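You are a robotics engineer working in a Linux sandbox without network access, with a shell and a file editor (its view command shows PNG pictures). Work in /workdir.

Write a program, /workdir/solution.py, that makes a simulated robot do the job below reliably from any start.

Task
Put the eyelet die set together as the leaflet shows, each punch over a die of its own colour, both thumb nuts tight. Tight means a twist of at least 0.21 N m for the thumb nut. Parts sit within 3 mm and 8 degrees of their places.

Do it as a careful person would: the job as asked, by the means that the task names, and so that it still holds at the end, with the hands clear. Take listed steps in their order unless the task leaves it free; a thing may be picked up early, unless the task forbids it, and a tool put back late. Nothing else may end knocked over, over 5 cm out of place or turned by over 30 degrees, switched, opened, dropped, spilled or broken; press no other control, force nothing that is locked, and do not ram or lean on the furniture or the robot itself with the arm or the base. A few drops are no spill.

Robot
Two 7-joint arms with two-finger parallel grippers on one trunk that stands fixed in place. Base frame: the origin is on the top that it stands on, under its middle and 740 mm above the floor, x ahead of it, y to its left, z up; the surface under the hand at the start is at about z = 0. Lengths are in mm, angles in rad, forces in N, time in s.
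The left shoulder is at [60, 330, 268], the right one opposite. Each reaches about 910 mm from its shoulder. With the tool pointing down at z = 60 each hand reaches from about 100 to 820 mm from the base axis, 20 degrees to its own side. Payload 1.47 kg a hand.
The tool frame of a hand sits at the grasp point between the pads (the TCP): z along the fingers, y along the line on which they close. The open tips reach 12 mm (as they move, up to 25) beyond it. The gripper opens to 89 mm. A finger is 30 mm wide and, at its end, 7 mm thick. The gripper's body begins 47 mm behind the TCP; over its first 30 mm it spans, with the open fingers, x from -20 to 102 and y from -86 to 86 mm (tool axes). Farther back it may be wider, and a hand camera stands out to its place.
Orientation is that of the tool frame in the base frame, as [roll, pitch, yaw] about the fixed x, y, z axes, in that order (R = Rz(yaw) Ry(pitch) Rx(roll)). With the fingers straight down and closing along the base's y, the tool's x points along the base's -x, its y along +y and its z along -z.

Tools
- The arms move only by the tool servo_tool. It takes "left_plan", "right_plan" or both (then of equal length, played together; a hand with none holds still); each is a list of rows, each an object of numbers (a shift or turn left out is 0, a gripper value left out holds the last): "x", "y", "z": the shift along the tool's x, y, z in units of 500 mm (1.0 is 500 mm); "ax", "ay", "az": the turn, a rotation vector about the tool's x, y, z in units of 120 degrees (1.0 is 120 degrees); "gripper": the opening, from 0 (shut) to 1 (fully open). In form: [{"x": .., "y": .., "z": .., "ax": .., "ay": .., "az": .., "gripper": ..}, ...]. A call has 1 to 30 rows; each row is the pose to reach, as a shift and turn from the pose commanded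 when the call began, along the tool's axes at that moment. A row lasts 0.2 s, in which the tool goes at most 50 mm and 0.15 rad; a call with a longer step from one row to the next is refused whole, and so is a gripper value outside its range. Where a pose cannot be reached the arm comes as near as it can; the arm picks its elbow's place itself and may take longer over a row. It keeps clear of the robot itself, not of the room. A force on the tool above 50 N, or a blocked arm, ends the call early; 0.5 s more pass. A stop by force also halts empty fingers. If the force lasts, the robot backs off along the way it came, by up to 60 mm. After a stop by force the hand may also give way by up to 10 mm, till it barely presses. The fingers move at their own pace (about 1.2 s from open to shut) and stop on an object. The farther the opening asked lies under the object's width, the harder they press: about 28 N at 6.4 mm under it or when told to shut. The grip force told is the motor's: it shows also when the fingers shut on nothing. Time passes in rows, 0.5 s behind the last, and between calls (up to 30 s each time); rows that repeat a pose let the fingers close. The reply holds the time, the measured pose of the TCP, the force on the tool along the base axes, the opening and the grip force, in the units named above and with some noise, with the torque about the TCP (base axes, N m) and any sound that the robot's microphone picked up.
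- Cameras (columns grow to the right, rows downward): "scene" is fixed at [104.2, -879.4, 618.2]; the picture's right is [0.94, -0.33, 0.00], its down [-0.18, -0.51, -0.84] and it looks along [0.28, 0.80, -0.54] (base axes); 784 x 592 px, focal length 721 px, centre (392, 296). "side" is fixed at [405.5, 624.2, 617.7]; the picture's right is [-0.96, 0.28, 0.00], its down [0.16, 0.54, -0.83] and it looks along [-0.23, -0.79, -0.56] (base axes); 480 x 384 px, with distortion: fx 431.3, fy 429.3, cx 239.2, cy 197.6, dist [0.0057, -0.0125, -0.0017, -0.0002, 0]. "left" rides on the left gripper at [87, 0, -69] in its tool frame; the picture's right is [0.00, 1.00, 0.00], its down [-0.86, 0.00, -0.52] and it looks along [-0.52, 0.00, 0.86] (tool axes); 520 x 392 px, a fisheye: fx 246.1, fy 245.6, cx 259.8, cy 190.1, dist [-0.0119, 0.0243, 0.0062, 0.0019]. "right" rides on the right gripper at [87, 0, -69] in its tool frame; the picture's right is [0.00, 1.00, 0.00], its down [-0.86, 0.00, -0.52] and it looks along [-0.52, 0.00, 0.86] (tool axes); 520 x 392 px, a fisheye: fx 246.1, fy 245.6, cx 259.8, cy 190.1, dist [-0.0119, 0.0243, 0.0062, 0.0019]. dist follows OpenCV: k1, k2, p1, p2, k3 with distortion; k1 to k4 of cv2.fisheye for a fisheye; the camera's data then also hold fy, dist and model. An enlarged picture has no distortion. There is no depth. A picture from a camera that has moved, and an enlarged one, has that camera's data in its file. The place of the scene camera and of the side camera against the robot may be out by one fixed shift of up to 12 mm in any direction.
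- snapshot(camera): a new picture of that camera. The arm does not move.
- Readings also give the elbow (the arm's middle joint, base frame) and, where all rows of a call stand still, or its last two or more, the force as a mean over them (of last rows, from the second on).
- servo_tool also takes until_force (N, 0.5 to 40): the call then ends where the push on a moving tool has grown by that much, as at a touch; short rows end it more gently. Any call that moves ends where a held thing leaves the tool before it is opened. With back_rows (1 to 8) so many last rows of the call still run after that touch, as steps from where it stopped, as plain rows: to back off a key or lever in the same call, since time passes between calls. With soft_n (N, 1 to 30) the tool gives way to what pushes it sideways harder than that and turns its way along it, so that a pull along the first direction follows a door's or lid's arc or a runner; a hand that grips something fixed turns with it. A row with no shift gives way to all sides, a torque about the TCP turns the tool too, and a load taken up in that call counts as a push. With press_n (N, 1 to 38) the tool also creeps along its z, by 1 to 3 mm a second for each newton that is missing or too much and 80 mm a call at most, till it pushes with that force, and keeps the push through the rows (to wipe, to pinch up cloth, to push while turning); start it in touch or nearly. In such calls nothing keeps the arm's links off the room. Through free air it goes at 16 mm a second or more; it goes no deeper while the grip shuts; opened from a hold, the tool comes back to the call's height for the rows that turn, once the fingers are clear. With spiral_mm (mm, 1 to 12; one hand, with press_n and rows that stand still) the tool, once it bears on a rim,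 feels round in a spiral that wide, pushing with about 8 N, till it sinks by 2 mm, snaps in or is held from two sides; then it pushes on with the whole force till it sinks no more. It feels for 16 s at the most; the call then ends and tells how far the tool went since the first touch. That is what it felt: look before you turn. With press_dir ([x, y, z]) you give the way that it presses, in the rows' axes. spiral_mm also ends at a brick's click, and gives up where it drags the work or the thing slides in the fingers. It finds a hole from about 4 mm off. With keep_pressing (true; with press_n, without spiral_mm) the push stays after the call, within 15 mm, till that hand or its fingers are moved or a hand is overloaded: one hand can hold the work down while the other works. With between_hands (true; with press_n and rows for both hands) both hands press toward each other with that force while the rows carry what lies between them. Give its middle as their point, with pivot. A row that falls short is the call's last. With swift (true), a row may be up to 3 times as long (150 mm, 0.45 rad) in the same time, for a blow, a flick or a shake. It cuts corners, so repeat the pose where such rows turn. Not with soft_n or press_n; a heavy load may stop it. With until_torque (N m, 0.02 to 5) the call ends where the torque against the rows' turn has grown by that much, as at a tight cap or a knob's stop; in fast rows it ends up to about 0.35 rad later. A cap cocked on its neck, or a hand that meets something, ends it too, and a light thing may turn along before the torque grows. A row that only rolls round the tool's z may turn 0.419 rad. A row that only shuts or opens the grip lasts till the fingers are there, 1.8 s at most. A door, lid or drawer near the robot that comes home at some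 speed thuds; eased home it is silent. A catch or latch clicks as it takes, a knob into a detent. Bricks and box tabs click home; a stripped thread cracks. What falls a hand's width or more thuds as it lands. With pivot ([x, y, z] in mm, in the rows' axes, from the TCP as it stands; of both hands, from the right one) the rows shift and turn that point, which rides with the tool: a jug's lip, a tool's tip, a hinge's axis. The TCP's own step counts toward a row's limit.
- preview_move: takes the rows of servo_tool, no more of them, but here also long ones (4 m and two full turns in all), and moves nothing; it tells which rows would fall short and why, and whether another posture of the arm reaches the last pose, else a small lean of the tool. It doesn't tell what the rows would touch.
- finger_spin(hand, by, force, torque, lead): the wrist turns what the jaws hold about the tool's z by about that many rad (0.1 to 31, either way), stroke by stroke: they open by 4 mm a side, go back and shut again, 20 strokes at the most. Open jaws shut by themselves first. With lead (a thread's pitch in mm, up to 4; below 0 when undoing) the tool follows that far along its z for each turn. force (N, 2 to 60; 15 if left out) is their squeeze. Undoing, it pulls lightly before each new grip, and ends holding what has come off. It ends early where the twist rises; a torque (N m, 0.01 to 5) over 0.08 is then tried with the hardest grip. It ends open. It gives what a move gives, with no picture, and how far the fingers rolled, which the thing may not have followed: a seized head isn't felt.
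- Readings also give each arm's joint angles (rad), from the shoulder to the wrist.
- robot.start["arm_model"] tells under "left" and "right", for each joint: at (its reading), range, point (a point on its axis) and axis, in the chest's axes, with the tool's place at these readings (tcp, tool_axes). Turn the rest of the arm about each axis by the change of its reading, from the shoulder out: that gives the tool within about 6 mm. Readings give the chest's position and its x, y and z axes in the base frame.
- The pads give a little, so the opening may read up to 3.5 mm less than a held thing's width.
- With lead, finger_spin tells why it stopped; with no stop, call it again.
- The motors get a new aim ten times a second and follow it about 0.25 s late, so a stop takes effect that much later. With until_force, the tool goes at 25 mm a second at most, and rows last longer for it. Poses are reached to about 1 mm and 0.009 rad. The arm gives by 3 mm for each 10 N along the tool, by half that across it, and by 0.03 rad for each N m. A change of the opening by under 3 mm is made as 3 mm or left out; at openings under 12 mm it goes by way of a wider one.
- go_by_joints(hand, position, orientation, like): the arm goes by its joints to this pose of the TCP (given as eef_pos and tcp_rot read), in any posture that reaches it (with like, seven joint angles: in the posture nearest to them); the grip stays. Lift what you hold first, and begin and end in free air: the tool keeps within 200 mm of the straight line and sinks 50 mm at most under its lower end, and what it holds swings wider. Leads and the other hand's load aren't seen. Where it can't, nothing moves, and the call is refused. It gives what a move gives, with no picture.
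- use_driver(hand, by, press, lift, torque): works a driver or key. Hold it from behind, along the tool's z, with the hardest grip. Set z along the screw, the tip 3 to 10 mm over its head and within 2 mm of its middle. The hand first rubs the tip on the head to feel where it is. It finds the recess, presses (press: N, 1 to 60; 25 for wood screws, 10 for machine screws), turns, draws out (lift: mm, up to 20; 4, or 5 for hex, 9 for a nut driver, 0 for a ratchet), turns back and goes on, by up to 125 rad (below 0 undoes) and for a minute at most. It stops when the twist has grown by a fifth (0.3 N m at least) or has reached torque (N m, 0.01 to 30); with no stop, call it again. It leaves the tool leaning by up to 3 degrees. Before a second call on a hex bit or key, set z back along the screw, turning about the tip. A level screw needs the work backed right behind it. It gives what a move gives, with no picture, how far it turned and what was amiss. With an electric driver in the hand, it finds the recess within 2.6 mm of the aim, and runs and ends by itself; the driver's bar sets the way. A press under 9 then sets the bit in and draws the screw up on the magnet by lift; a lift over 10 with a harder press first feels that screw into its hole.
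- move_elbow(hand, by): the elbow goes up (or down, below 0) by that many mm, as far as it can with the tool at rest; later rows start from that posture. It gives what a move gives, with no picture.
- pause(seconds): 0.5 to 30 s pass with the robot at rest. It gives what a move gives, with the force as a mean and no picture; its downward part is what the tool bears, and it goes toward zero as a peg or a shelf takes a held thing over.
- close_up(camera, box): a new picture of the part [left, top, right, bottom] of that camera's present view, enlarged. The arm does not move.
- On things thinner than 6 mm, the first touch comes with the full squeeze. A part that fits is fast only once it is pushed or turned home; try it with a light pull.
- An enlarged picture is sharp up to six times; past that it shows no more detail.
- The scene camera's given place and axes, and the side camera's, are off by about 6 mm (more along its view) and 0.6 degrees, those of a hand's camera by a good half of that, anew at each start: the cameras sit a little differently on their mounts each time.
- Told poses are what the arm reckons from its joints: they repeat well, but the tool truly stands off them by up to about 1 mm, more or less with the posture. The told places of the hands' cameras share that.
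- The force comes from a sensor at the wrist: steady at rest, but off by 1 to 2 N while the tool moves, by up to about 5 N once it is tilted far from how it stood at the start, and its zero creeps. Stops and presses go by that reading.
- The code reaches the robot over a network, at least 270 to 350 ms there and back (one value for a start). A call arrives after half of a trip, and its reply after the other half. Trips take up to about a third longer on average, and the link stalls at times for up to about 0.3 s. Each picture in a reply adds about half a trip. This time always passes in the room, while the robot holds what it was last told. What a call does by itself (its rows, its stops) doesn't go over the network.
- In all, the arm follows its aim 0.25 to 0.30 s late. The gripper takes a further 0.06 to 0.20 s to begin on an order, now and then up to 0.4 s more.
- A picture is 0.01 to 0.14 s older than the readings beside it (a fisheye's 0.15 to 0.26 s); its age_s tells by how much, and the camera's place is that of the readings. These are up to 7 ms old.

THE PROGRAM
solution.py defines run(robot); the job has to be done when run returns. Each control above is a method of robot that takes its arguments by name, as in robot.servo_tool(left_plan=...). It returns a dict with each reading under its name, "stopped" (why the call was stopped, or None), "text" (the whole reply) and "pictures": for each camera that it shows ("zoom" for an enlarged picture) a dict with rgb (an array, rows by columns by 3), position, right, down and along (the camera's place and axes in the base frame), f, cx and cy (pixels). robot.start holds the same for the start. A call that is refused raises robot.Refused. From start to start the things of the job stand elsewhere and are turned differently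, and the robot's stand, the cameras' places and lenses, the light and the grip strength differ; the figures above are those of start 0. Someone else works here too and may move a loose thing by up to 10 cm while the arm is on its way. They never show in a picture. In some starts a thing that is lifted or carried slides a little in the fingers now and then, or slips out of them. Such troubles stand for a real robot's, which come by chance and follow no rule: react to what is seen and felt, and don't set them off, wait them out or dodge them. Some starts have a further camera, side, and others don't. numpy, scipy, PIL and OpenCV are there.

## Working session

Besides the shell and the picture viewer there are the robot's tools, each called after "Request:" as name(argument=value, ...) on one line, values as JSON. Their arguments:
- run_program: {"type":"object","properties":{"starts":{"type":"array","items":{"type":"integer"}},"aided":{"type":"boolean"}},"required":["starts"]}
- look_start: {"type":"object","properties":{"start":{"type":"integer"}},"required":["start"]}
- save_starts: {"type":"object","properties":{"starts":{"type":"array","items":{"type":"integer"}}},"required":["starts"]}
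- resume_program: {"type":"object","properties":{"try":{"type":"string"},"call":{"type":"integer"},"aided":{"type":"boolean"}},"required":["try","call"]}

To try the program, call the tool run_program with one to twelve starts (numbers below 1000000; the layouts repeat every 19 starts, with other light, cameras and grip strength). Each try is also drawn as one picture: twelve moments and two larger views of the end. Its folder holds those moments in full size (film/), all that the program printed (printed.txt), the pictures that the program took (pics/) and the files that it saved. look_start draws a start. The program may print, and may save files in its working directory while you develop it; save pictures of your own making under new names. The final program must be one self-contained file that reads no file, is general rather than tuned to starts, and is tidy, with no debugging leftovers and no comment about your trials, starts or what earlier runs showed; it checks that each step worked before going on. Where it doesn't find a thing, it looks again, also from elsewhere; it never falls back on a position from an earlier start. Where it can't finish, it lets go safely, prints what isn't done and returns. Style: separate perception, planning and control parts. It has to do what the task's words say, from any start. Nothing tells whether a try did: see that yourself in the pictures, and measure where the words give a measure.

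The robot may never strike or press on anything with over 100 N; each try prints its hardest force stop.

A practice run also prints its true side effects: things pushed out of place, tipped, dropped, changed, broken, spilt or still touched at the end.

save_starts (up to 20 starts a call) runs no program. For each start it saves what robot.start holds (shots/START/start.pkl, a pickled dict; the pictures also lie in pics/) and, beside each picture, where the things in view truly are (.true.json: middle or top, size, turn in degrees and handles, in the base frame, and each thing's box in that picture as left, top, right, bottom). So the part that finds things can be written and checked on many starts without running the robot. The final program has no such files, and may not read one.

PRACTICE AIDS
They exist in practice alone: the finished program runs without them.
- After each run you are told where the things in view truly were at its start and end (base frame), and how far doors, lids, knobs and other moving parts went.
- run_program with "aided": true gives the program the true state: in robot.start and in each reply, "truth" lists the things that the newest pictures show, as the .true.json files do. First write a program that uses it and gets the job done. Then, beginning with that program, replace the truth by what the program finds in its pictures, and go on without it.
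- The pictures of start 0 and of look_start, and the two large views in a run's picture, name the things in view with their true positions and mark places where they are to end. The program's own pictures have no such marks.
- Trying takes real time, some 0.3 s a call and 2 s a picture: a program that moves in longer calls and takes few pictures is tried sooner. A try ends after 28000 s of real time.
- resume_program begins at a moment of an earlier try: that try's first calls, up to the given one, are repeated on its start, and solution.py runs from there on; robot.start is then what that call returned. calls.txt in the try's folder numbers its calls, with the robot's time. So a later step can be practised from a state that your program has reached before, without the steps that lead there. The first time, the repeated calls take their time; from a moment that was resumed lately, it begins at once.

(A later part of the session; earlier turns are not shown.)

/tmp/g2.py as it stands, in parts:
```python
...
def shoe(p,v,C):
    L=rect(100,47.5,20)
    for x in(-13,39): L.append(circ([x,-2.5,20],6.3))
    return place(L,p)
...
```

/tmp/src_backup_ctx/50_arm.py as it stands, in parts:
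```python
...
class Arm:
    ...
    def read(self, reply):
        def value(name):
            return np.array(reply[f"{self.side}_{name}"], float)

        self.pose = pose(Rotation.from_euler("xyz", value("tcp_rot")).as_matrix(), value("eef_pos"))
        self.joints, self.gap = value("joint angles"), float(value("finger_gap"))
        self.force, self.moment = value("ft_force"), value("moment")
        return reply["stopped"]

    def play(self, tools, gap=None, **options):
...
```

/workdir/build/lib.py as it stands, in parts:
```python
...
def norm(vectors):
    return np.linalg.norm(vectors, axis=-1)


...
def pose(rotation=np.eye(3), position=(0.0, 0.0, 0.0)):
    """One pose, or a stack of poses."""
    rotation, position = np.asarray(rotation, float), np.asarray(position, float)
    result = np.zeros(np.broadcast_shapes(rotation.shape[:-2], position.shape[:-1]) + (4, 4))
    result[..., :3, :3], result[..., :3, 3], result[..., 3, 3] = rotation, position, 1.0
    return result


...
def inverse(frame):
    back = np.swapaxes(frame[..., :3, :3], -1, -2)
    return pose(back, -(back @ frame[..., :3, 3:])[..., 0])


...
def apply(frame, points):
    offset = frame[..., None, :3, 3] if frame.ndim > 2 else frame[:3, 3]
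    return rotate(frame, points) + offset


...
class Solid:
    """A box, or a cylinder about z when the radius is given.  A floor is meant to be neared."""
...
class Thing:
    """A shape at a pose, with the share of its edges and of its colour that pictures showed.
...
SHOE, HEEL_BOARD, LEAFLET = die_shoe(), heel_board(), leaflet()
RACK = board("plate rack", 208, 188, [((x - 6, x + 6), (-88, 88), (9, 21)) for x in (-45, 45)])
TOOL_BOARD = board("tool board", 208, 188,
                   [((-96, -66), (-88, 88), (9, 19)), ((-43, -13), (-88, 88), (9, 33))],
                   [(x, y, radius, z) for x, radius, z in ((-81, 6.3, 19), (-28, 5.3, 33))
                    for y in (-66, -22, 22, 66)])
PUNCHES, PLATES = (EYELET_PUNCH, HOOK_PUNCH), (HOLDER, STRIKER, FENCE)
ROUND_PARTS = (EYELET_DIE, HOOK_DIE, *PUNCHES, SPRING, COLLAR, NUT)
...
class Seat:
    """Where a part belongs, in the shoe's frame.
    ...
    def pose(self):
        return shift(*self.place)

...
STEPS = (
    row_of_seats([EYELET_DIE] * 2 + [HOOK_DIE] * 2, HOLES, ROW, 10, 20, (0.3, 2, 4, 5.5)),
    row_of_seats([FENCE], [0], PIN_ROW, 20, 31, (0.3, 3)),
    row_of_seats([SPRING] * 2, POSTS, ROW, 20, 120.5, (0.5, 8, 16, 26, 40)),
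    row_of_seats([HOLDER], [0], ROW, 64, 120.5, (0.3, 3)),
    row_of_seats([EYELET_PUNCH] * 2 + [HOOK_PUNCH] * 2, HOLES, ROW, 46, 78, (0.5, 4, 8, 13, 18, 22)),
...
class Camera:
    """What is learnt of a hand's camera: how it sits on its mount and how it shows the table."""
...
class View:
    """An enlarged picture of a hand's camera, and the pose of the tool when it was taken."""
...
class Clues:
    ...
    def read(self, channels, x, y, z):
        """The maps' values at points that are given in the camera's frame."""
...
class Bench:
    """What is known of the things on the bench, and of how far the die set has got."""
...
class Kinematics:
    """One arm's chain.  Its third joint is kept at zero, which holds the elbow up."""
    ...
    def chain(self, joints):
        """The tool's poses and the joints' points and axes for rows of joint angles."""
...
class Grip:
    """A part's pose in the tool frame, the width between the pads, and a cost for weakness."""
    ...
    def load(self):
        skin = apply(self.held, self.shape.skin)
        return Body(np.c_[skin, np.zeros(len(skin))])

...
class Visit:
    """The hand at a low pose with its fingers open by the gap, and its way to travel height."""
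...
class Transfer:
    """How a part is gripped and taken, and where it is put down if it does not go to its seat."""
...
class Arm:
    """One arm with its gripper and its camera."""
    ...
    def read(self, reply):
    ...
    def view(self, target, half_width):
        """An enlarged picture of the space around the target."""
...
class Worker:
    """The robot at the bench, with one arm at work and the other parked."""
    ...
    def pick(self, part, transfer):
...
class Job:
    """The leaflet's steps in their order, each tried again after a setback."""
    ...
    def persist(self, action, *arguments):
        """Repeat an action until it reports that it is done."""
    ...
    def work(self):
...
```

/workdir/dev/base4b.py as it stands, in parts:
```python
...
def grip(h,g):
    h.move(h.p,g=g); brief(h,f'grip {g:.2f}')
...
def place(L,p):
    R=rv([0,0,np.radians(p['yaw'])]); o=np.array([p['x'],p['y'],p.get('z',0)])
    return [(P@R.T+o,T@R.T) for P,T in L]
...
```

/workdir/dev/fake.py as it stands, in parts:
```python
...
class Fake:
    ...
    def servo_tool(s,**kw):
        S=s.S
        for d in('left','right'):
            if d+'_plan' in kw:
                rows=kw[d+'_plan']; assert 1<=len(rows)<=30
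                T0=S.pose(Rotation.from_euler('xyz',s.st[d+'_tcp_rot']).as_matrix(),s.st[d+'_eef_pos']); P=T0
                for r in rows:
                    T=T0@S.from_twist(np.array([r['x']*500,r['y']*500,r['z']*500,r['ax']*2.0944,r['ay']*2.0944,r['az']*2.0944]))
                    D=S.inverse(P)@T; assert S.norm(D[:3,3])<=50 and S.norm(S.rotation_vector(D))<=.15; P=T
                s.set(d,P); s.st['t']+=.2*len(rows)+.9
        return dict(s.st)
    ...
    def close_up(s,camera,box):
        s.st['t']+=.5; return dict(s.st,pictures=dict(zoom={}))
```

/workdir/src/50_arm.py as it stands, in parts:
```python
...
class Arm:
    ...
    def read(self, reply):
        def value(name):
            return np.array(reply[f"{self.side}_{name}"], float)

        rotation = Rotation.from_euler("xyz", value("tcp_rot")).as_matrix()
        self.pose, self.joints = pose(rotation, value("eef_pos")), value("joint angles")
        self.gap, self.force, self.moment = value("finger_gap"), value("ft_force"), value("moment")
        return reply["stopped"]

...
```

```bash
cd /workdir; cat > dev/trace.py <<'EOF'
# ---- development only: logging, tracing, checkpoints ----
import pickle, time, traceback, base64, zlib, types
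np.set_printoptions(suppress=True, precision=2, linewidth=200)
_SHAPES = {s.name: s for s in (*ROUND_PARTS, *PLATES, SHOE, HEEL_BOARD, LEAFLET, RACK, TOOL_BOARD)}
_ASM = {}
_assembled = assembled
def assembled(seats):
    s = _assembled(seats); _ASM[id(s)] = seats; return s
def enc(o):
    if isinstance(o, Shape): return ('@asm', enc(_ASM[id(o)])) if id(o) in _ASM else ('@shape', o.name)
    if isinstance(o, Seat): return ('@seat', o.shape.name, o.place, o.entry, o.drops)
    if isinstance(o, Thing): return ('@thing', enc(o.shape), o.pose.copy(), o.match, o.tint, o.evidence)
    if isinstance(o, Solid): return ('@solid', o.frame, o.half, o.radius, o.floor)
    if isinstance(o, View): return ('@view', o.index, o.side, o.tool, enc(o.lens), o.focal, o.centre, o.scale)
    if isinstance(o, Camera): return ('@cam', o.mount.copy(), o.grey, o.is_calibrated)
    if isinstance(o, Bench): return ('@bench', enc(o.leaflets), enc(o.boards), enc(o.parts), None if o.shoe is None else o.shoe.copy(), enc(o.filled))
    if isinstance(o, Grip): return ('@grip', enc(o.shape), o.held, o.width, o.cost, o.fits_seat)
    if isinstance(o, Arm): return ('@arm', o.side, o.pose, o.joints, o.gap, enc(o.grip), list(o.troubles), enc(o.camera))
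    if isinstance(o, Visit): return ('@visit', o.way, o.gap, o.drop, o.cost)
    if isinstance(o, Transfer): return ('@transfer', enc(o.grip), enc(o.pick), o.cost, o.rest)
    if isinstance(o, np.ndarray): return o.copy()
    if isinstance(o, (list, tuple)): return type(o)(enc(x) for x in o)
    if isinstance(o, dict): return {k: enc(v) for k, v in o.items()}
    if isinstance(o, (int, float, str, bool, type(None), np.generic)): return o
    return ('@other', type(o).__name__)
def dec(o, ctx=None):
    d = lambda x: dec(x, ctx)
    if isinstance(o, tuple) and o and isinstance(o[0], str) and o[0][:1] == '@':
        k, a = o[0], o[1:]
        if k == '@asm': return assembled(d(a[0]))
        if k == '@shape': return _SHAPES[a[0]]
        if k == '@seat':
            same = [s for s in itertools.chain(*STEPS) if s.shape.name == a[0] and tuple(s.place) == tuple(a[1])]
            return same[0] if same else Seat(_SHAPES[a[0]], *a[1:])
        if k == '@thing': return Thing(d(a[0]), a[1].copy(), *a[2:])
        if k == '@solid': return Solid(*a)
        if k == '@cam': return Camera(a[0].copy(), *a[1:])
        if k == '@view':
            v = View.__new__(View); v.index, v.side, v.tool, v.lens, v.focal, v.centre, v.scale = a[0], a[1], a[2], d(a[3]), *a[4:]
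            v.image = v.rgb = ctx.image(v.index); v.size = np.array(v.image.shape[1::-1]); return v
        if k == '@bench':
            b = Bench(); b.leaflets, b.boards, b.parts, b.shoe, b.filled = d(a[0]), d(a[1]), d(a[2]), a[3], d(a[4]); return b
        if k == '@grip': return Grip(d(a[0]), *a[1:])
        if k == '@arm':
            r = Arm.__new__(Arm); r.side, r.pose, r.joints, r.gap, r.grip, r.troubles, r.camera = *a[:4], d(a[4]), list(a[5]), d(a[6])
            r.kinematics = Kinematics(ctx.start, r.side); return r
        if k == '@visit': return Visit(*a)
        if k == '@transfer': return Transfer(d(a[0]), d(a[1]), *a[2:])
        return None
    if isinstance(o, (list, tuple)): return type(o)(d(x) for x in o)
    if isinstance(o, dict): return {k: d(v) for k, v in o.items()}
    return o
EOF
cat > dev/main_dev.py <<'EOF'
class Rec:
    def __init__(s, robot, start, calls):
        s._r, s.start, s.Refused, s.log, s.t, s.n, s.truth, s.npic = robot, start, robot.Refused, [], start.get('t', 0), calls, {}, 0
        s.lines, s.trace, s.points = [], [], []
        s.note(robot.start)
    def note(s, r):
        s.newest = r.get('truth') or []
    def __getattr__(s, name):
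        f = getattr(s._r, name)
        def call(**kw):
            s.n += 1
            try: r = f(**kw)
            except s.Refused as e:
                s.log.append((s.n, name, kw, ('refused', str(e)))); say('REFUSED', name, str(e)[:300]); raise
            c = dict(r); c['pictures'] = {k: {a: b for a, b in v.items() if a != 'rgb'} for k, v in (r.get('pictures') or {}).items()}
            s.log.append((s.n, name, kw, c)); s.t = r.get('t', s.t); s.last = r
            if name == 'close_up': s.npic += 1; s.note(r)
            elif r.get('stopped') or 'sound' in r.get('text', ''):
                side = 'left' if 'left_plan' in kw or kw.get('hand') == 'left' else 'right'
                say('   stop:', str(r.get('stopped'))[:90], np.array(r[side + '_eef_pos']), 'F', r[side + '_ft_force'], 'M', r[side + '_moment'], 'gap', r[side + '_finger_gap'], [l for l in r['text'].splitlines() if 'sound' in l])
            return r
        return call
    def save(s):
        st = dict(s.start); st['pictures'] = {k: {a: b for a, b in v.items() if a != 'rgb'} for k, v in (st.get('pictures') or {}).items()}
        pickle.dump(dict(start=st, log=s.log, trace=s.trace, points=s.points), open('rec.pkl', 'wb'))
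        open('log.txt', 'w').write('\n'.join(s.lines) + '\n')
def say(*a): R.lines.append(f"[{R.t:.0f} #{R.n} p{R.npic}] " + ' '.join(str(x) for x in a))
def tag(t): return 'None' if t is None else f"{t.shape.name}{np.round(t.centre, 1)} tilt{np.degrees(np.arccos(np.clip(t.pose[2, 2], -1, 1))):.1f} m{t.match:.2f} t{t.tint:.2f} e{t.evidence:.0f}" + vs_truth(t)
_NAMES = {'spring': 'die spring', 'collar': 'nylon collar'}
def vs_truth(t):
    c = [x for x in R.newest if x['name'] == _NAMES.get(t.shape.name, t.shape.name)]
    if not c: return ''
    centre = apply(t.pose, [0, 0, 60.25]) if t.shape.name == 'die shoe' else t.centre
    x = min(c, key=lambda x: norm(centre - x['centre']))
    return f" | d{centre - x['centre']} tilt{x.get('tilt')}" + ('' if t.shape.is_round else f" dyaw{(np.degrees(np.arctan2(t.pose[1, 0], t.pose[0, 0])) - x['yaw'] + 180) % 360 - 180:.2f}")
def traced(owner, name, show=None, keep=True, before=None):
    f = owner[name] if isinstance(owner, dict) else getattr(owner, name)
    def g(*a, **k):
        if before: say(before(*a, **k))
        args, n, t0 = enc((a, k)) if keep else None, R.n, time.process_time()
        r = f(*a, **k)
        if keep: R.trace.append((name, n, args, enc(r)))
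        if show: say(f'  {name}', show(r, *a, **k), f'({time.process_time() - t0:.0f}s)' * (time.process_time() - t0 > 1.5))
        return r
    owner.__setitem__(name, g) if isinstance(owner, dict) else setattr(owner, name, g)
def move_text(m):
    if m is None: return 'NONE'
    g = m.grip; lean = np.degrees(np.arctan2(-g.held[0, 2], -g.held[2, 2]))
    return f"c{m.cost:.0f} lean{lean:.0f} held{g.held[:3, 3]} w{g.width} g{g.cost:.0f} p{m.pick.cost:.0f} way{len(m.pick.way)} gap+{m.pick.gap - g.width:.0f}" + ('' if m.rest is None else f' REST{m.rest[:3, 3]} tilt{np.degrees(np.arccos(np.clip(m.rest[2, 2], -1, 1))):.0f}')
def hand_text(r, part, view, *a):
    rel = lambda t: apply(inverse(view.tool), t.centre)
    return tag(r) + f' moved{rel(r) - rel(part)} rot{np.degrees(norm(np.cross(r.pose[:3, 2], part.pose[:3, 2]))):.1f}'
def instrument():
    G = globals(); view = Arm.view
    def view2(self, *a, **k):
        v = view(self, *a, **k); v.index, v.side = R.npic - 1, self.side; return v
    Arm.view = view2
    traced(Bench, 'find_die_set', lambda r, b, *a: tag(b.die_set) if r else r)
    traced(Bench, 'take_stock', lambda r, b, *a: f'{len(b.leaflets)} leaflets {[x.shape.name for x in b.boards]} ' + ' '.join(f'{p.shape.name}:{p.evidence:.0f}' for p in b.parts))
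    traced(Bench, 'inspect', lambda r, *a: tag(r))
    traced(Bench, 'update')
    traced(G, 'calibrate', lambda r, *a: tag(r))
    traced(G, 'fit_die_set', lambda r, d, *a: tag(r) + f' moved{r.pose[:3, 3] - d.pose[:3, 3]}')
    traced(G, 'fit_in_hand', hand_text)
    traced(G, 'fit_at_seat', lambda r, *a: tag(r[0]) + f' error {r[1]:.1f}')
    traced(G, 'plan_move', lambda r, arm, *a: arm.side + ' ' + move_text(r))
    traced(G, 'plan_stroke', None, False)
    for name in EXTRA_TRACES:
        if name in G: traced(G, name, lambda r, *a, **k: tag(r) if isinstance(r, Thing) else str(r)[:200])
    traced(Job, 'fill', keep=False, before=lambda j, seat: f'FILL {seat.shape.name} {seat.place[0]}')
    traced(Job, 'tighten', keep=False, before=lambda j, seat: f'TIGHTEN {seat.place[0]}')
    traced(Job, 'survey', keep=False, before=lambda j: 'SURVEY')
    traced(Worker, 'look_around', keep=False, before=lambda w, p: f'look_around {p}')
    traced(Worker, 'insert', lambda r, w, seat, place, drop: f'drop {drop} at{(inverse(place) @ w.arm.pose @ w.arm.grip.held)[:3, 3]} F{w.arm.force}', keep=False)
    traced(Arm, 'roll', lambda r, arm, angle, step, **k: f'{angle:.2f} {k} -> {r} j7 {arm.joints[6]:.2f} F{arm.force} M{arm.moment} gap{arm.gap}', keep=False)
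    traced(Arm, 'swing', lambda r, *a: r, keep=False)
    recover = Worker.recover
    def recover2(w):
        R.points.append((R.n, R.t, enc(dict(bench=w.bench, arms=w.arms, side=w.arm.side, way_back=w.way_back, disturbed=w.disturbed, surveys=JOB.surveys, tight=list(JOB.tight)))))
        R.save(); return recover(w)
    Worker.recover = recover2
EXTRA_TRACES = []
_print = print
def print(*a): say('PRINT', *a); _print(f'[{R.t:.0f} #{R.n}]', *a)
_Job = Job
def run(robot):
    global R, JOB
    state = RESUME and pickle.loads(zlib.decompress(base64.b64decode(RESUME)))
    start = dict(robot.start)
    if state:
        start = {**state['start'], **{k: v for k, v in start.items() if k != 'pictures'}}
        for side in ('left', 'right'): start['pictures'][side]['rgb'] = np.zeros((392, 520, 3), np.uint8)
    R = Rec(robot, start, state['n'] if state else 0); instrument()
    JOB = job = Job(R)
    if state:
        s = dec(state['state'], R); w = job.worker
        w.bench = job.bench = s['bench']; w.way_back, w.disturbed, job.surveys, job.tight = s['way_back'], s['disturbed'], s['surveys'], set(s['tight'])
        for arm, old in zip(w.arms, s['arms']):
            arm.grip, arm.troubles, arm.camera = old.grip, old.troubles, old.camera
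            if arm.side == s['side']: w.arm = arm
        survey = job.survey
        def skip(): job.survey = survey; return True
        if job.bench.shoe is not None: job.survey = skip
    if STOP_AFTER is not None: globals()['STEPS_ALL'] = STEPS
    fill = job.fill
    def fill2(seat):
        if STOP_AFTER is not None and len(job.bench.filled) >= STOP_AFTER or R.t > TIME_LIMIT: raise KeyboardInterrupt
        return fill(seat)
    job.fill = fill2
    try:
        job.work()
    except KeyboardInterrupt: print('dev stop')
    except Exception: print(traceback.format_exc()[-1500:])
    try:
        job.worker.disturbed.clear(); job.persist(job.leave)
        _print('filled', len(job.bench.filled), 'tight', len(job.tight), 't', R.t, 'calls', R.n)
    except Exception: print(traceback.format_exc()[-1500:])
    R.save()
EOF
cat > dev/build.py <<'EOF'
"""build.py lib | build.py final | build.py dev [stop=N] [limit=T] [resume=RUNFOLDER:CALL]"""
import sys,glob,pickle,zlib,base64
parts=[open(f).read().strip('\n') for f in sorted(glob.glob('/workdir/src/*.py'))]
lib='\n\n\n'.join(parts)+'\n'
open('/workdir/build/lib.py','w').write(lib+open('/workdir/dev/trace.py').read())
mode=sys.argv[1]; opt=dict(a.split('=') for a in sys.argv[2:])
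if mode=='lib': sys.exit()
out=lib
if mode=='dev':
    blob=None
    if 'resume' in opt:
        f,n=opt['resume'].split(':'); d=pickle.load(open(f'/workdir/runs/{f}/rec.pkl','rb'))
        p=[p for p in d['points'] if p[0]<=int(n)][-1]; print('resume at call',p[0],'t',p[1])
        st={k:v for k,v in d['start'].items() if k not in('truth','text')}
        blob=base64.b64encode(zlib.compress(pickle.dumps(dict(start=st,n=p[0],state=p[2])))).decode()
    out+='\n\n'+open('/workdir/dev/trace.py').read()+open('/workdir/dev/main_dev.py').read()
    out+=f"STOP_AFTER={opt.get('stop')}\nTIME_LIMIT={opt.get('limit',4000)}\nRESUME={blob!r}\n"
open('/workdir/solution.py','w').write(out)
compile(out,'solution.py','exec')
print(len(out.splitlines()),'lines')
EOF
cat > dev/tr.py <<'EOF'
"""load a traced run"""
from data import *
import time
class Run:
    def __init__(s,name):
        s.f=glob.glob(f'/workdir/runs/{name}*')[0] if '_' not in name else f'/workdir/runs/{name}'
        s.d=pickle.load(open(s.f+'/rec.pkl','rb')); s.start=s.d['start']; s.log={l[0]:l for l in s.d['log']}
        s.files=sorted(glob.glob(s.f+'/pics/*_zoom.png'),key=lambda p:int(p.split('/')[-1].split('_')[0]))
    def image(s,i): return cv2.imread(s.files[i])[:,:,::-1].copy()
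    def calls(s,name): return [(n,a,r) for k,n,a,r in s.d['trace'] if k==name]
    def get(s,name,n,k=0):
        _,a,r=[c for c in s.calls(name) if c[0]>=n][k]; return S.dec(a,s)[0],S.dec(r,s)
    def truth(s,n): return [l for l in s.d['log'] if l[0]<=n and l[1]=='close_up'][-1][3].get('truth',[])
EOF
sed -n 1,12p runs/016_start4/printed.txt | cut -c1-200; python3 - <<'EOF'
import pickle
d=pickle.load(open('/workdir/runs/023_start0/rec.pkl','rb'))
for l in d['log'][:12]:
    print(l[0], list(l[2].keys()) if isinstance(l[2],dict) else l[2])
print([l for l in d['log'] if l[0]=='servo_tool'][0][2]['text'])
print([l for l in d['log'] if l[0]=='close_up'][0][2]['text'][:500])
EOF
cat /tmp/plan.txt
```

```text
spin: t=729.1 stop=the twist at the wrist rose to the torque asked for p=[315.6, -176.2, 127.2] F=[-0.5, 0.2, 0.4] M=[-0.02, -0.07, 0.0] gap=44.9 gf=0.0 ['fingers rolled: 7.645', 'strokes: 6', 'stoppe
73.69722175598145 [-3.141, 0.004, -0.698] [0.15, -0.478, 0.408, 2.773, 0.255, 0.831, 1.04]
go_by_joints ['stopped', 'text', 't', 'left_eef_pos', 'left_tcp_rot', 'left_ft_force', 'left_moment', 'left_finger_gap', 'left_finger_force', 'left_joint angles', 'left_elbow', 'right_eef_pos', 'right_tcp_rot', 'right_ft_force', 'right_moment', 'right_finger_gap', 'right_finger_force', 'right_joint angles', 'right_elbow', 'chest position', 'chest axes', 'truth', 'pictures']
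servo_tool ['stopped', 'text', 't', 'left_eef_pos', 'left_tcp_rot', 'left_ft_force', 'left_moment', 'left_finger_gap', 'left_finger_force', 'left_joint angles', 'left_elbow', 'right_eef_pos', 'right_tcp_rot', 'right_ft_force', 'right_moment', 'right_finger_gap', 'right_finger_force', 'right_joint angles', 'right_elbow', "left joints allow a turn about the tool's z of", 'chest position', 'chest axes', 'truth', 'pictures']
servo_tool ['stopped', 'text', 't', 'left_eef_pos', 'left_tcp_rot', 'left_ft_force', 'left_moment', 'left_finger_gap', 'left_finger_force', 'left_joint angles', 'left_elbow', 'right_eef_pos', 'right_tcp_rot', 'right_ft_force', 'right_moment', 'right_finger_gap', 'right_finger_force', 'right_joint angles', 'right_elbow', "right joints allow a turn about the tool's z of", 'chest position', 'chest axes', 'truth', 'pictures']
close_up ['stopped', 'text', '2.54 times; it has an f, cx and cy of its own', 'truth', 'pictures']
servo_tool ['stopped', 'text', 't', 'left_eef_pos', 'left_tcp_rot', 'left_ft_force', 'left_moment', 'left_finger_gap', 'left_finger_force', 'left_joint angles', 'left_elbow', 'right_eef_pos', 'right_tcp_rot', 'right_ft_force', 'right_moment', 'right_finger_gap', 'right_finger_force', 'right_joint angles', 'right_elbow', "right joints allow a turn about the tool's z of", 'chest position', 'chest axes', 'truth', 'pictures']
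close_up ['stopped', 'text', '2.55 times; it has an f, cx and cy of its own', 'truth', 'pictures']
servo_tool ['stopped', 'text', 't', 'left_eef_pos', 'left_tcp_rot', 'left_ft_force', 'left_moment', 'left_finger_gap', 'left_finger_force', 'left_joint angles', 'left_elbow', 'right_eef_pos', 'right_tcp_rot', 'right_ft_force', 'right_moment', 'right_finger_gap', 'right_finger_force', 'right_joint angles', 'right_elbow', "right joints allow a turn about the tool's z of", 'chest position', 'chest axes', 'truth', 'pictures']
close_up ['stopped', 'text', '2.54 times; it has an f, cx and cy of its own', 'truth', 'pictures']
servo_tool ['stopped', 'text', 't', 'left_eef_pos', 'left_tcp_rot', 'left_ft_force', 'left_moment', 'left_finger_gap', 'left_finger_force', 'left_joint angles', 'left_elbow', 'right_eef_pos', 'right_tcp_rot', 'right_ft_force', 'right_moment', 'right_finger_gap', 'right_finger_force', 'right_joint angles', 'right_elbow', "right joints allow a turn about the tool's z of", 'chest position', 'chest axes', 'truth', 'pictures']
close_up ['stopped', 'text', '2.56 times; it has an f, cx and cy of its own', 'truth', 'pictures']
servo_tool ['stopped', 'text', 't', 'left_eef_pos', 'left_tcp_rot', 'left_ft_force', 'left_moment', 'left_finger_gap', 'left_finger_force', 'left_joint angles', 'left_elbow', 'right_eef_pos', 'right_tcp_rot', 'right_ft_force', 'right_moment', 'right_finger_gap', 'right_finger_force', 'right_joint angles', 'right_elbow', "right joints allow a turn about the tool's z of", 'chest position', 'chest axes', 'truth', 'pictures']
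close_up ['stopped', 'text', '2.53 times; it has an f, cx and cy of its own', 'truth', 'pictures']
t: 4.8
left_eef_pos: [270.7, 558.9, 331.0]
left_tcp_rot: [3.136, 0.0, 0.785]
left_ft_force: [-0.3, -0.1, -0.1]
left_moment: [0.01, -0.04, 0.0]
left_finger_gap: 88.7
left_finger_force: 0.0
left_joint angles: [-0.845, -0.572, 0.01, 2.265, 0.01, 1.447, -0.052]
left_elbow: [-15.9, 244.1, 542.9]
right_eef_pos: [373.0, -118.5, 329.8]
right_tcp_rot: [-3.141, 0.0, -3.14]
right_ft_force: [0.0, 0.1, 0.0]
right_moment: [0.0, 0.0, 0.01]
right_finger_gap: 88.7
right_finger_force: 0.1
right_joint angles: [0.972, -0.363, -0.311, 2.093, -0.11, 1.396, -2.445]
right_elbow: [41.1, -386.1, 559.9]
left joints allow a turn about the tool's z of: [4.538, -4.363]
chest position: [0.0, 0.1, 268.0]
chest axes: [[1.0, 0.0, 0.0], [0.0, 1.0, 0.0], [0.0, 0.0, 1.0]]
2.54 times; it has an f, cx and cy of its own
1 28s

2 38s

6 33s
    thumb nut[449. -71.  13.] tilt0 -> tnut(449,-70) m0.67 t1.0 e216 tilt 36 d[-0.2   0.86  1.69] v3
7 43s

16 32s

18 36s
```

```bash
cd /workdir; python3 dev/build.py dev stop=3 limit=900; cat /tmp/par_*.txt | cut -c1-200 | head -40
```

```text
2466 lines
0 24s
  eyelet punch-39 at(458,110) tilt81: r c61 lean-180 g20 p3 way2 gap+14 REST tilt81 3s
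  eyelet punch-13 at(219,189) tilt81: r c60 lean-180 g20 p2 way2 gap+14 REST tilt81 3s
1 39s
  eyelet die-39 at(81,24) tilt0: l c17 lean30 g3 p6 way4 gap+14 4s
  missing spring
  eyelet punch-39 at(345,76) tilt81: r c64 lean-180 g23 p2 way2 gap+14 REST tilt81 11s
  eyelet punch-13 at(368,30) tilt81: l c17 lean30 g6 p5 way2 gap+14 3s
```

Request:
run_program(starts=[0,4], aided=true)

```text
start 0: the program ran to its end; ended at 0 s after 0 calls; force stops 0; side effects: none; picture: runs/024_start0/film.png
truly, at the start (base frame, mm): die shoe middle [450.0, -140.0, 60.0], turned 98.0 degrees; eyelet die middle [334.0, -169.0, 13.0], turned 76.0 degrees; eyelet punch middle [460.0, 109.0, 7.0], turned -173.0 degrees; eyelet die middle [267.0, -112.0, 13.0], turned -117.0 degrees; eyelet punch middle [218.0, 187.0, 7.0], turned 11.0 degrees; hook die middle [300.0, -52.0, 11.0], turned 175.0 degrees; hook punch middle [159.0, -117.0, 22.0], turned 124.0 degrees; hook die middle [295.0, -235.0, 11.0], turned -29.0 degrees; hook punch middle [290.0, -11.0, 31.0], turned -87.0 degrees; die spring middle [420.0, 157.0, 31.0], turned 75.0 degrees; nylon collar middle [507.0, 84.0, 5.0], turned 79.0 degrees; die spring middle [329.0, -106.0, 22.0], turned 6.0 degrees; nylon collar middle [166.0, 116.0, 5.0], turned -137.0 degrees; punch holder middle [351.0, -315.0, 28.0], turned -168.0 degrees; striker plate middle [366.0, -388.0, 25.0], turned -168.0 degrees; edge fence middle [378.0, -449.0, 29.0], turned -168.0 degrees
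truly, at the end (base frame, mm): die shoe middle [450.0, -140.0, 60.0], turned 98.0 degrees; eyelet die middle [334.0, -169.0, 13.0], turned 76.0 degrees; eyelet punch middle [460.0, 109.0, 7.0], turned -173.0 degrees; eyelet die middle [267.0, -112.0, 13.0], turned -117.0 degrees; eyelet punch middle [218.0, 187.0, 7.0], turned 11.0 degrees; hook die middle [300.0, -52.0, 11.0], turned 175.0 degrees; hook punch middle [159.0, -117.0, 22.0], turned 124.0 degrees; hook die middle [295.0, -235.0, 11.0], turned -29.0 degrees; hook punch middle [290.0, -11.0, 31.0], turned -87.0 degrees; die spring middle [420.0, 157.0, 31.0], turned 75.0 degrees; nylon collar middle [507.0, 84.0, 5.0], turned 79.0 degrees; die spring middle [329.0, -106.0, 22.0], turned 6.0 degrees; nylon collar middle [166.0, 116.0, 5.0], turned -137.0 degrees; punch holder middle [351.0, -315.0, 28.0], turned -168.0 degrees; striker plate middle [366.0, -388.0, 25.0], turned -168.0 degrees; edge fence middle [378.0, -449.0, 29.0], turned -168.0 degrees
[0 #0] Traceback (most recent call last):
  File "solution.py", line 2456, in run
    job.work()
    ~~~~~~~~^^
  File "solution.py", line 2257, in work
    if not self.persist(self.survey):
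           ~~~~~~~~~~~~^^^^^^^^^^^^^
  File "solution.py", line 2171, in persist
    self.worker.recover()
    ~~~~~~~~~~~~~~~~~~~^^
  File "solution.py", line 2425, in recover2
    R.save(); return recover(w)
                     ~~~~~~~^^^
  File "solution.py", line 1939, in recover
    self.withdraw()
    ~~~~~~~~~~~~~^^
  File "solution.py", line 1925, in withdraw
    top = arm.body.lifted(arm.pose)
          ^^^^^^^^
  File "solution.py", line 1785, in body
    return self.grip.body if self.grip else hand_body(min(round(self.gap), FULL_GAP))
                                                          ~~~~~^^^^^^^^^^
TypeError: type numpy.ndarray doesn't define __round__ method

[0 #0] Traceback (most recent call last):
  File "solution.py", line 2460, in run
    job.worker.disturbed.clear(); job.persist(job.leave)
                                  ~~~~~~~~~~~^^^^^^^^^^^
  File "solution.py", line 2171, in persist
    self.worker.recover()
    ~~~~~~~~~~~~~~~~~~~^^
  File "solution.py", line 2425, in recover2
    R.save(); return recover(w)
                     ~~~~~~~^^^
  File "solution.py", line 1939, in recover
    self.withdraw()
    ~~~~~~~~~~~~~^^
  File "solution.py", line 1925, in withdraw
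    top = arm.body.lifted(arm.pose)
          ^^^^^^^^
  File "solution.py", line 1785, in body
    return self.grip.body if self.grip else hand_body(min(round(self.gap), FULL_GAP))
                                                          ~~~~~^^^^^^^^^^
TypeError: type numpy.ndarray doesn't define __round__ method

start 4: the program ran to its end; ended at 0 s after 0 calls; force stops 0; side effects: none; picture: runs/024_start4/film.png
truly, at the start (base frame, mm): die shoe middle [321.0, -100.0, 60.0], turned -90.0 degrees; eyelet die middle [500.0, 9.0, 13.0], turned -159.0 degrees; eyelet punch middle [192.0, 255.0, 7.0], turned 28.0 degrees; eyelet die middle [189.0, 86.0, 13.0], turned -23.0 degrees; eyelet punch middle [257.0, 23.0, 12.0], turned 21.0 degrees; hook die middle [231.0, -90.0, 11.0], turned 38.0 degrees; hook punch middle [419.0, 55.0, 31.0], turned 118.0 degrees; hook die middle [450.0, -13.0, 11.0], turned 29.0 degrees; hook punch middle [67.0, 71.0, 22.0], turned -141.0 degrees; die spring middle [447.0, -61.0, 22.0], turned -125.0 degrees; nylon collar middle [167.0, -161.0, 5.0], turned 18.0 degrees; die spring middle [138.0, 53.0, 22.0], turned 97.0 degrees; nylon collar middle [509.0, 234.0, 5.0], turned 122.0 degrees; punch holder middle [268.0, -301.0, 28.0], turned 171.0 degrees; striker plate middle [256.0, -374.0, 25.0], turned 171.0 degrees; edge fence middle [246.0, -436.0, 29.0], turned 171.0 degrees
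truly, at the end (base frame, mm): die shoe middle [321.0, -100.0, 60.0], turned -90.0 degrees; eyelet die middle [500.0, 9.0, 13.0], turned -159.0 degrees; eyelet punch middle [192.0, 255.0, 7.0], turned 28.0 degrees; eyelet die middle [189.0, 86.0, 13.0], turned -23.0 degrees; eyelet punch middle [257.0, 23.0, 12.0], turned 21.0 degrees; hook die middle [231.0, -90.0, 11.0], turned 38.0 degrees; hook punch middle [419.0, 55.0, 31.0], turned 118.0 degrees; hook die middle [450.0, -13.0, 11.0], turned 29.0 degrees; hook punch middle [67.0, 71.0, 22.0], turned -141.0 degrees; die spring middle [447.0, -61.0, 22.0], turned -125.0 degrees; nylon collar middle [167.0, -161.0, 5.0], turned 18.0 degrees; die spring middle [138.0, 53.0, 22.0], turned 97.0 degrees; nylon collar middle [509.0, 234.0, 5.0], turned 122.0 degrees; punch holder middle [268.0, -301.0, 28.0], turned 171.0 degrees; striker plate middle [256.0, -374.0, 25.0], turned 171.0 degrees; edge fence middle [246.0, -436.0, 29.0], turned 171.0 degrees
[0 #0] Traceback (most recent call last):
  File "solution.py", line 2456, in run
    job.work()
    ~~~~~~~~^^
  File "solution.py", line 2257, in work
    if not self.persist(self.survey):
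           ~~~~~~~~~~~~^^^^^^^^^^^^^
  File "solution.py", line 2171, in persist
    self.worker.recover()
    ~~~~~~~~~~~~~~~~~~~^^
  File "solution.py", line 2425, in recover2
    R.save(); return recover(w)
                     ~~~~~~~^^^
  File "solution.py", line 1939, in recover
    self.withdraw()
    ~~~~~~~~~~~~~^^
  File "solution.py", line 1925, in withdraw
    top = arm.body.lifted(arm.pose)
          ^^^^^^^^
  File "solution.py", line 1785, in body
    return self.grip.body if self.grip else hand_body(min(round(self.gap), FULL_GAP))
                                                          ~~~~~^^^^^^^^^^
TypeError: type numpy.ndarray doesn't define __round__ method

[0 #0] Traceback (most recent call last):
  File "solution.py", line 2460, in run
    job.worker.disturbed.clear(); job.persist(job.leave)
                                  ~~~~~~~~~~~^^^^^^^^^^^
  File "solution.py", line 2171, in persist
    self.worker.recover()
    ~~~~~~~~~~~~~~~~~~~^^
  File "solution.py", line 2425, in recover2
    R.save(); return recover(w)
                     ~~~~~~~^^^
  File "solution.py", line 1939, in recover
    self.withdraw()
    ~~~~~~~~~~~~~^^
  File "solution.py", line 1925, in withdraw
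    top = arm.body.lifted(arm.pose)
          ^^^^^^^^
  File "solution.py", line 1785, in body
    return self.grip.body if self.grip else hand_body(min(round(self.gap), FULL_GAP))
                                                          ~~~~~^^^^^^^^^^
TypeError: type numpy.ndarray doesn't define __round__ method
```

```bash
cd /workdir; python3 - <<'EOF'
import re
p='src/50_arm.py'; s=open(p).read()
s=s.replace('''        self.gap, self.force, self.moment = value("finger_gap"), value("ft_force"), value("moment")
''','''        self.force, self.moment = value("ft_force"), value("moment")
        self.gap = float(value("finger_gap"))
''')
open(p,'w').write(s)
p='dev/main_dev.py'; s=open(p).read()
s=s.replace("except Exception: print(traceback.format_exc()[-1500:])","except Exception: say(traceback.format_exc()); _print(traceback.format_exc()[-350:])")
open(p,'w').write(s)
p='dev/fake.py'; s=open(p).read()
s=s.replace("np.array([r['x']*500,r['y']*500,r['z']*500,r['ax']*2.0944,r['ay']*2.0944,r['az']*2.0944])","np.array([r.get(k,0) for k in 'x y z ax ay az'.split()])*np.repeat([500,2.0944],3)")
s=s.replace("pictures=dict(zoom={})","pictures=dict(zoom=dict(f=600,cx=260,cy=260,rgb=np.random.randint(100,110,(520,520,3),np.uint8)))")
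open(p,'w').write(s)
EOF
python3 dev/build.py dev stop=3 limit=900; mkdir -p /tmp/f && cd /tmp/f && cat > /workdir/dev/smoke.py <<'EOF'
import sys; sys.path[:0]=['/workdir','/workdir/dev']
import solution as S, fake
S.Job.ATTEMPTS=1
S.run(fake.Fake(0,S))
EOF
time python3 /workdir/dev/smoke.py; cat log.txt | tail -20; cat /tmp/par_*.txt | cut -c1-200 | head -40
```

```text
2467 lines
[77 #53] Trying again: the die shoe is not to be seen
filled 0 tight 0 t 80.40000000000002 calls 54
[0 #0 p0] SURVEY
[3 #1 p0]   swing True 
[55 #33 p14]   swing True 
[77 #53 p24]   find_die_set False (2s)
[77 #53 p24] PRINT Trying again: the die shoe is not to be seen
0 24s
  eyelet punch-39 at(458,110) tilt81: r c61 lean-180 g20 p3 way2 gap+14 REST tilt81 3s
  eyelet punch-13 at(219,189) tilt81: r c60 lean-180 g20 p2 way2 gap+14 REST tilt81 3s
1 39s
  eyelet die-39 at(81,24) tilt0: l c17 lean30 g3 p6 way4 gap+14 4s
  missing spring
  eyelet punch-39 at(345,76) tilt81: r c64 lean-180 g23 p2 way2 gap+14 REST tilt81 11s
  eyelet punch-13 at(368,30) tilt81: l c17 lean30 g6 p5 way2 gap+14 3s
2 58s
  punch holder0 at(309,-349) tilt0: NONE 29s
  eyelet punch-39 at(170,199) tilt81: r c18 lean-60 g5 p1 way2 gap+14 1s
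  eyelet punch-13 at(159,-29) tilt81: l c17 lean-40 g7 p2 way2 gap+14 1s
3 28s
  eyelet punch-39 at(439,4) tilt81: r c16 lean60 g5 p3 way2 gap+14 1s
  eyelet punch-13 at(167,6) tilt81: l c20 lean-40 g7 p4 way2 gap+8 1s
4 23s
  eyelet punch-13 at(259,23) tilt92: l c49 lean-90 g7 p5 way2 gap+14 REST tilt81 2s
5 22s
  eyelet punch-39 at(165,167) tilt81: r c18 lean60 g5 p4 way2 gap+14 1s
  eyelet punch-13 at(413,246) tilt81: l c60 lean-180 g20 p2 way2 gap+14 REST tilt81 2s
6 24s
  eyelet punch-39 at(378,134) tilt98: l c60 lean-180 g20 p2 way2 gap+14 REST tilt81 2s
real	0m7.104s
user	0m3.973s
sys	0m0.129s
```

Request:
run_program(starts=[4], aided=true)

```text
start 4: the program ran to its end; ended at 889 s after 430 calls; force stops 0; side effects: none; picture: runs/025_start4/film.png
truly, at the start (base frame, mm): die shoe middle [321.0, -100.0, 60.0], turned -90.0 degrees; eyelet die middle [500.0, 9.0, 13.0], turned -159.0 degrees; eyelet punch middle [192.0, 255.0, 7.0], turned 28.0 degrees; eyelet die middle [189.0, 86.0, 13.0], turned -23.0 degrees; eyelet punch middle [257.0, 23.0, 12.0], turned 21.0 degrees; hook die middle [231.0, -90.0, 11.0], turned 38.0 degrees; hook punch middle [419.0, 55.0, 31.0], turned 118.0 degrees; hook die middle [450.0, -13.0, 11.0], turned 29.0 degrees; hook punch middle [67.0, 71.0, 22.0], turned -141.0 degrees; die spring middle [447.0, -61.0, 22.0], turned -125.0 degrees; nylon collar middle [167.0, -161.0, 5.0], turned 18.0 degrees; die spring middle [138.0, 53.0, 22.0], turned 97.0 degrees; nylon collar middle [509.0, 234.0, 5.0], turned 122.0 degrees; punch holder middle [268.0, -301.0, 28.0], turned 171.0 degrees; striker plate middle [256.0, -374.0, 25.0], turned 171.0 degrees; edge fence middle [246.0, -436.0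, 29.0], turned 171.0 degrees
truly, at the end (base frame, mm): die shoe middle [321.0, -100.0, 60.0], turned -90.0 degrees; eyelet die middle [318.0, -87.0, 23.0], turned -112.0 degrees; eyelet punch middle [192.0, 255.0, 7.0], turned 28.0 degrees; eyelet die middle [318.0, -61.0, 23.0], turned -86.0 degrees; eyelet punch middle [257.0, 23.0, 12.0], turned 21.0 degrees; hook die middle [318.0, -112.0, 21.0], turned -146.0 degrees; hook punch middle [419.0, 55.0, 31.0], turned 118.0 degrees; hook die middle [450.0, -13.0, 11.0], turned 29.0 degrees; hook punch middle [67.0, 71.0, 22.0], turned -141.0 degrees; die spring middle [447.0, -61.0, 22.0], turned -125.0 degrees; nylon collar middle [167.0, -161.0, 5.0], turned 18.0 degrees; die spring middle [138.0, 53.0, 22.0], turned 97.0 degrees; nylon collar middle [509.0, 234.0, 5.0], turned 122.0 degrees; punch holder middle [268.0, -301.0, 28.0], turned 171.0 degrees; striker plate middle [256.0, -374.0, 25.0], turned 171.0 degrees; edge fence middle [246.0, -436.0, 29.0], turned 171.0 degrees
[113 #67] Trying again: the arm fell short
[466 #240] Trying again: stopped in row 10 (left hand): the held thing left the tool; the commanded pose is now the measured one
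[470 #242] Trying again: the arm fell short
[473 #243] Trying again: the arm fell short
[883 #429] dev stop
filled 3 tight 0 t 888.9 calls 430
```

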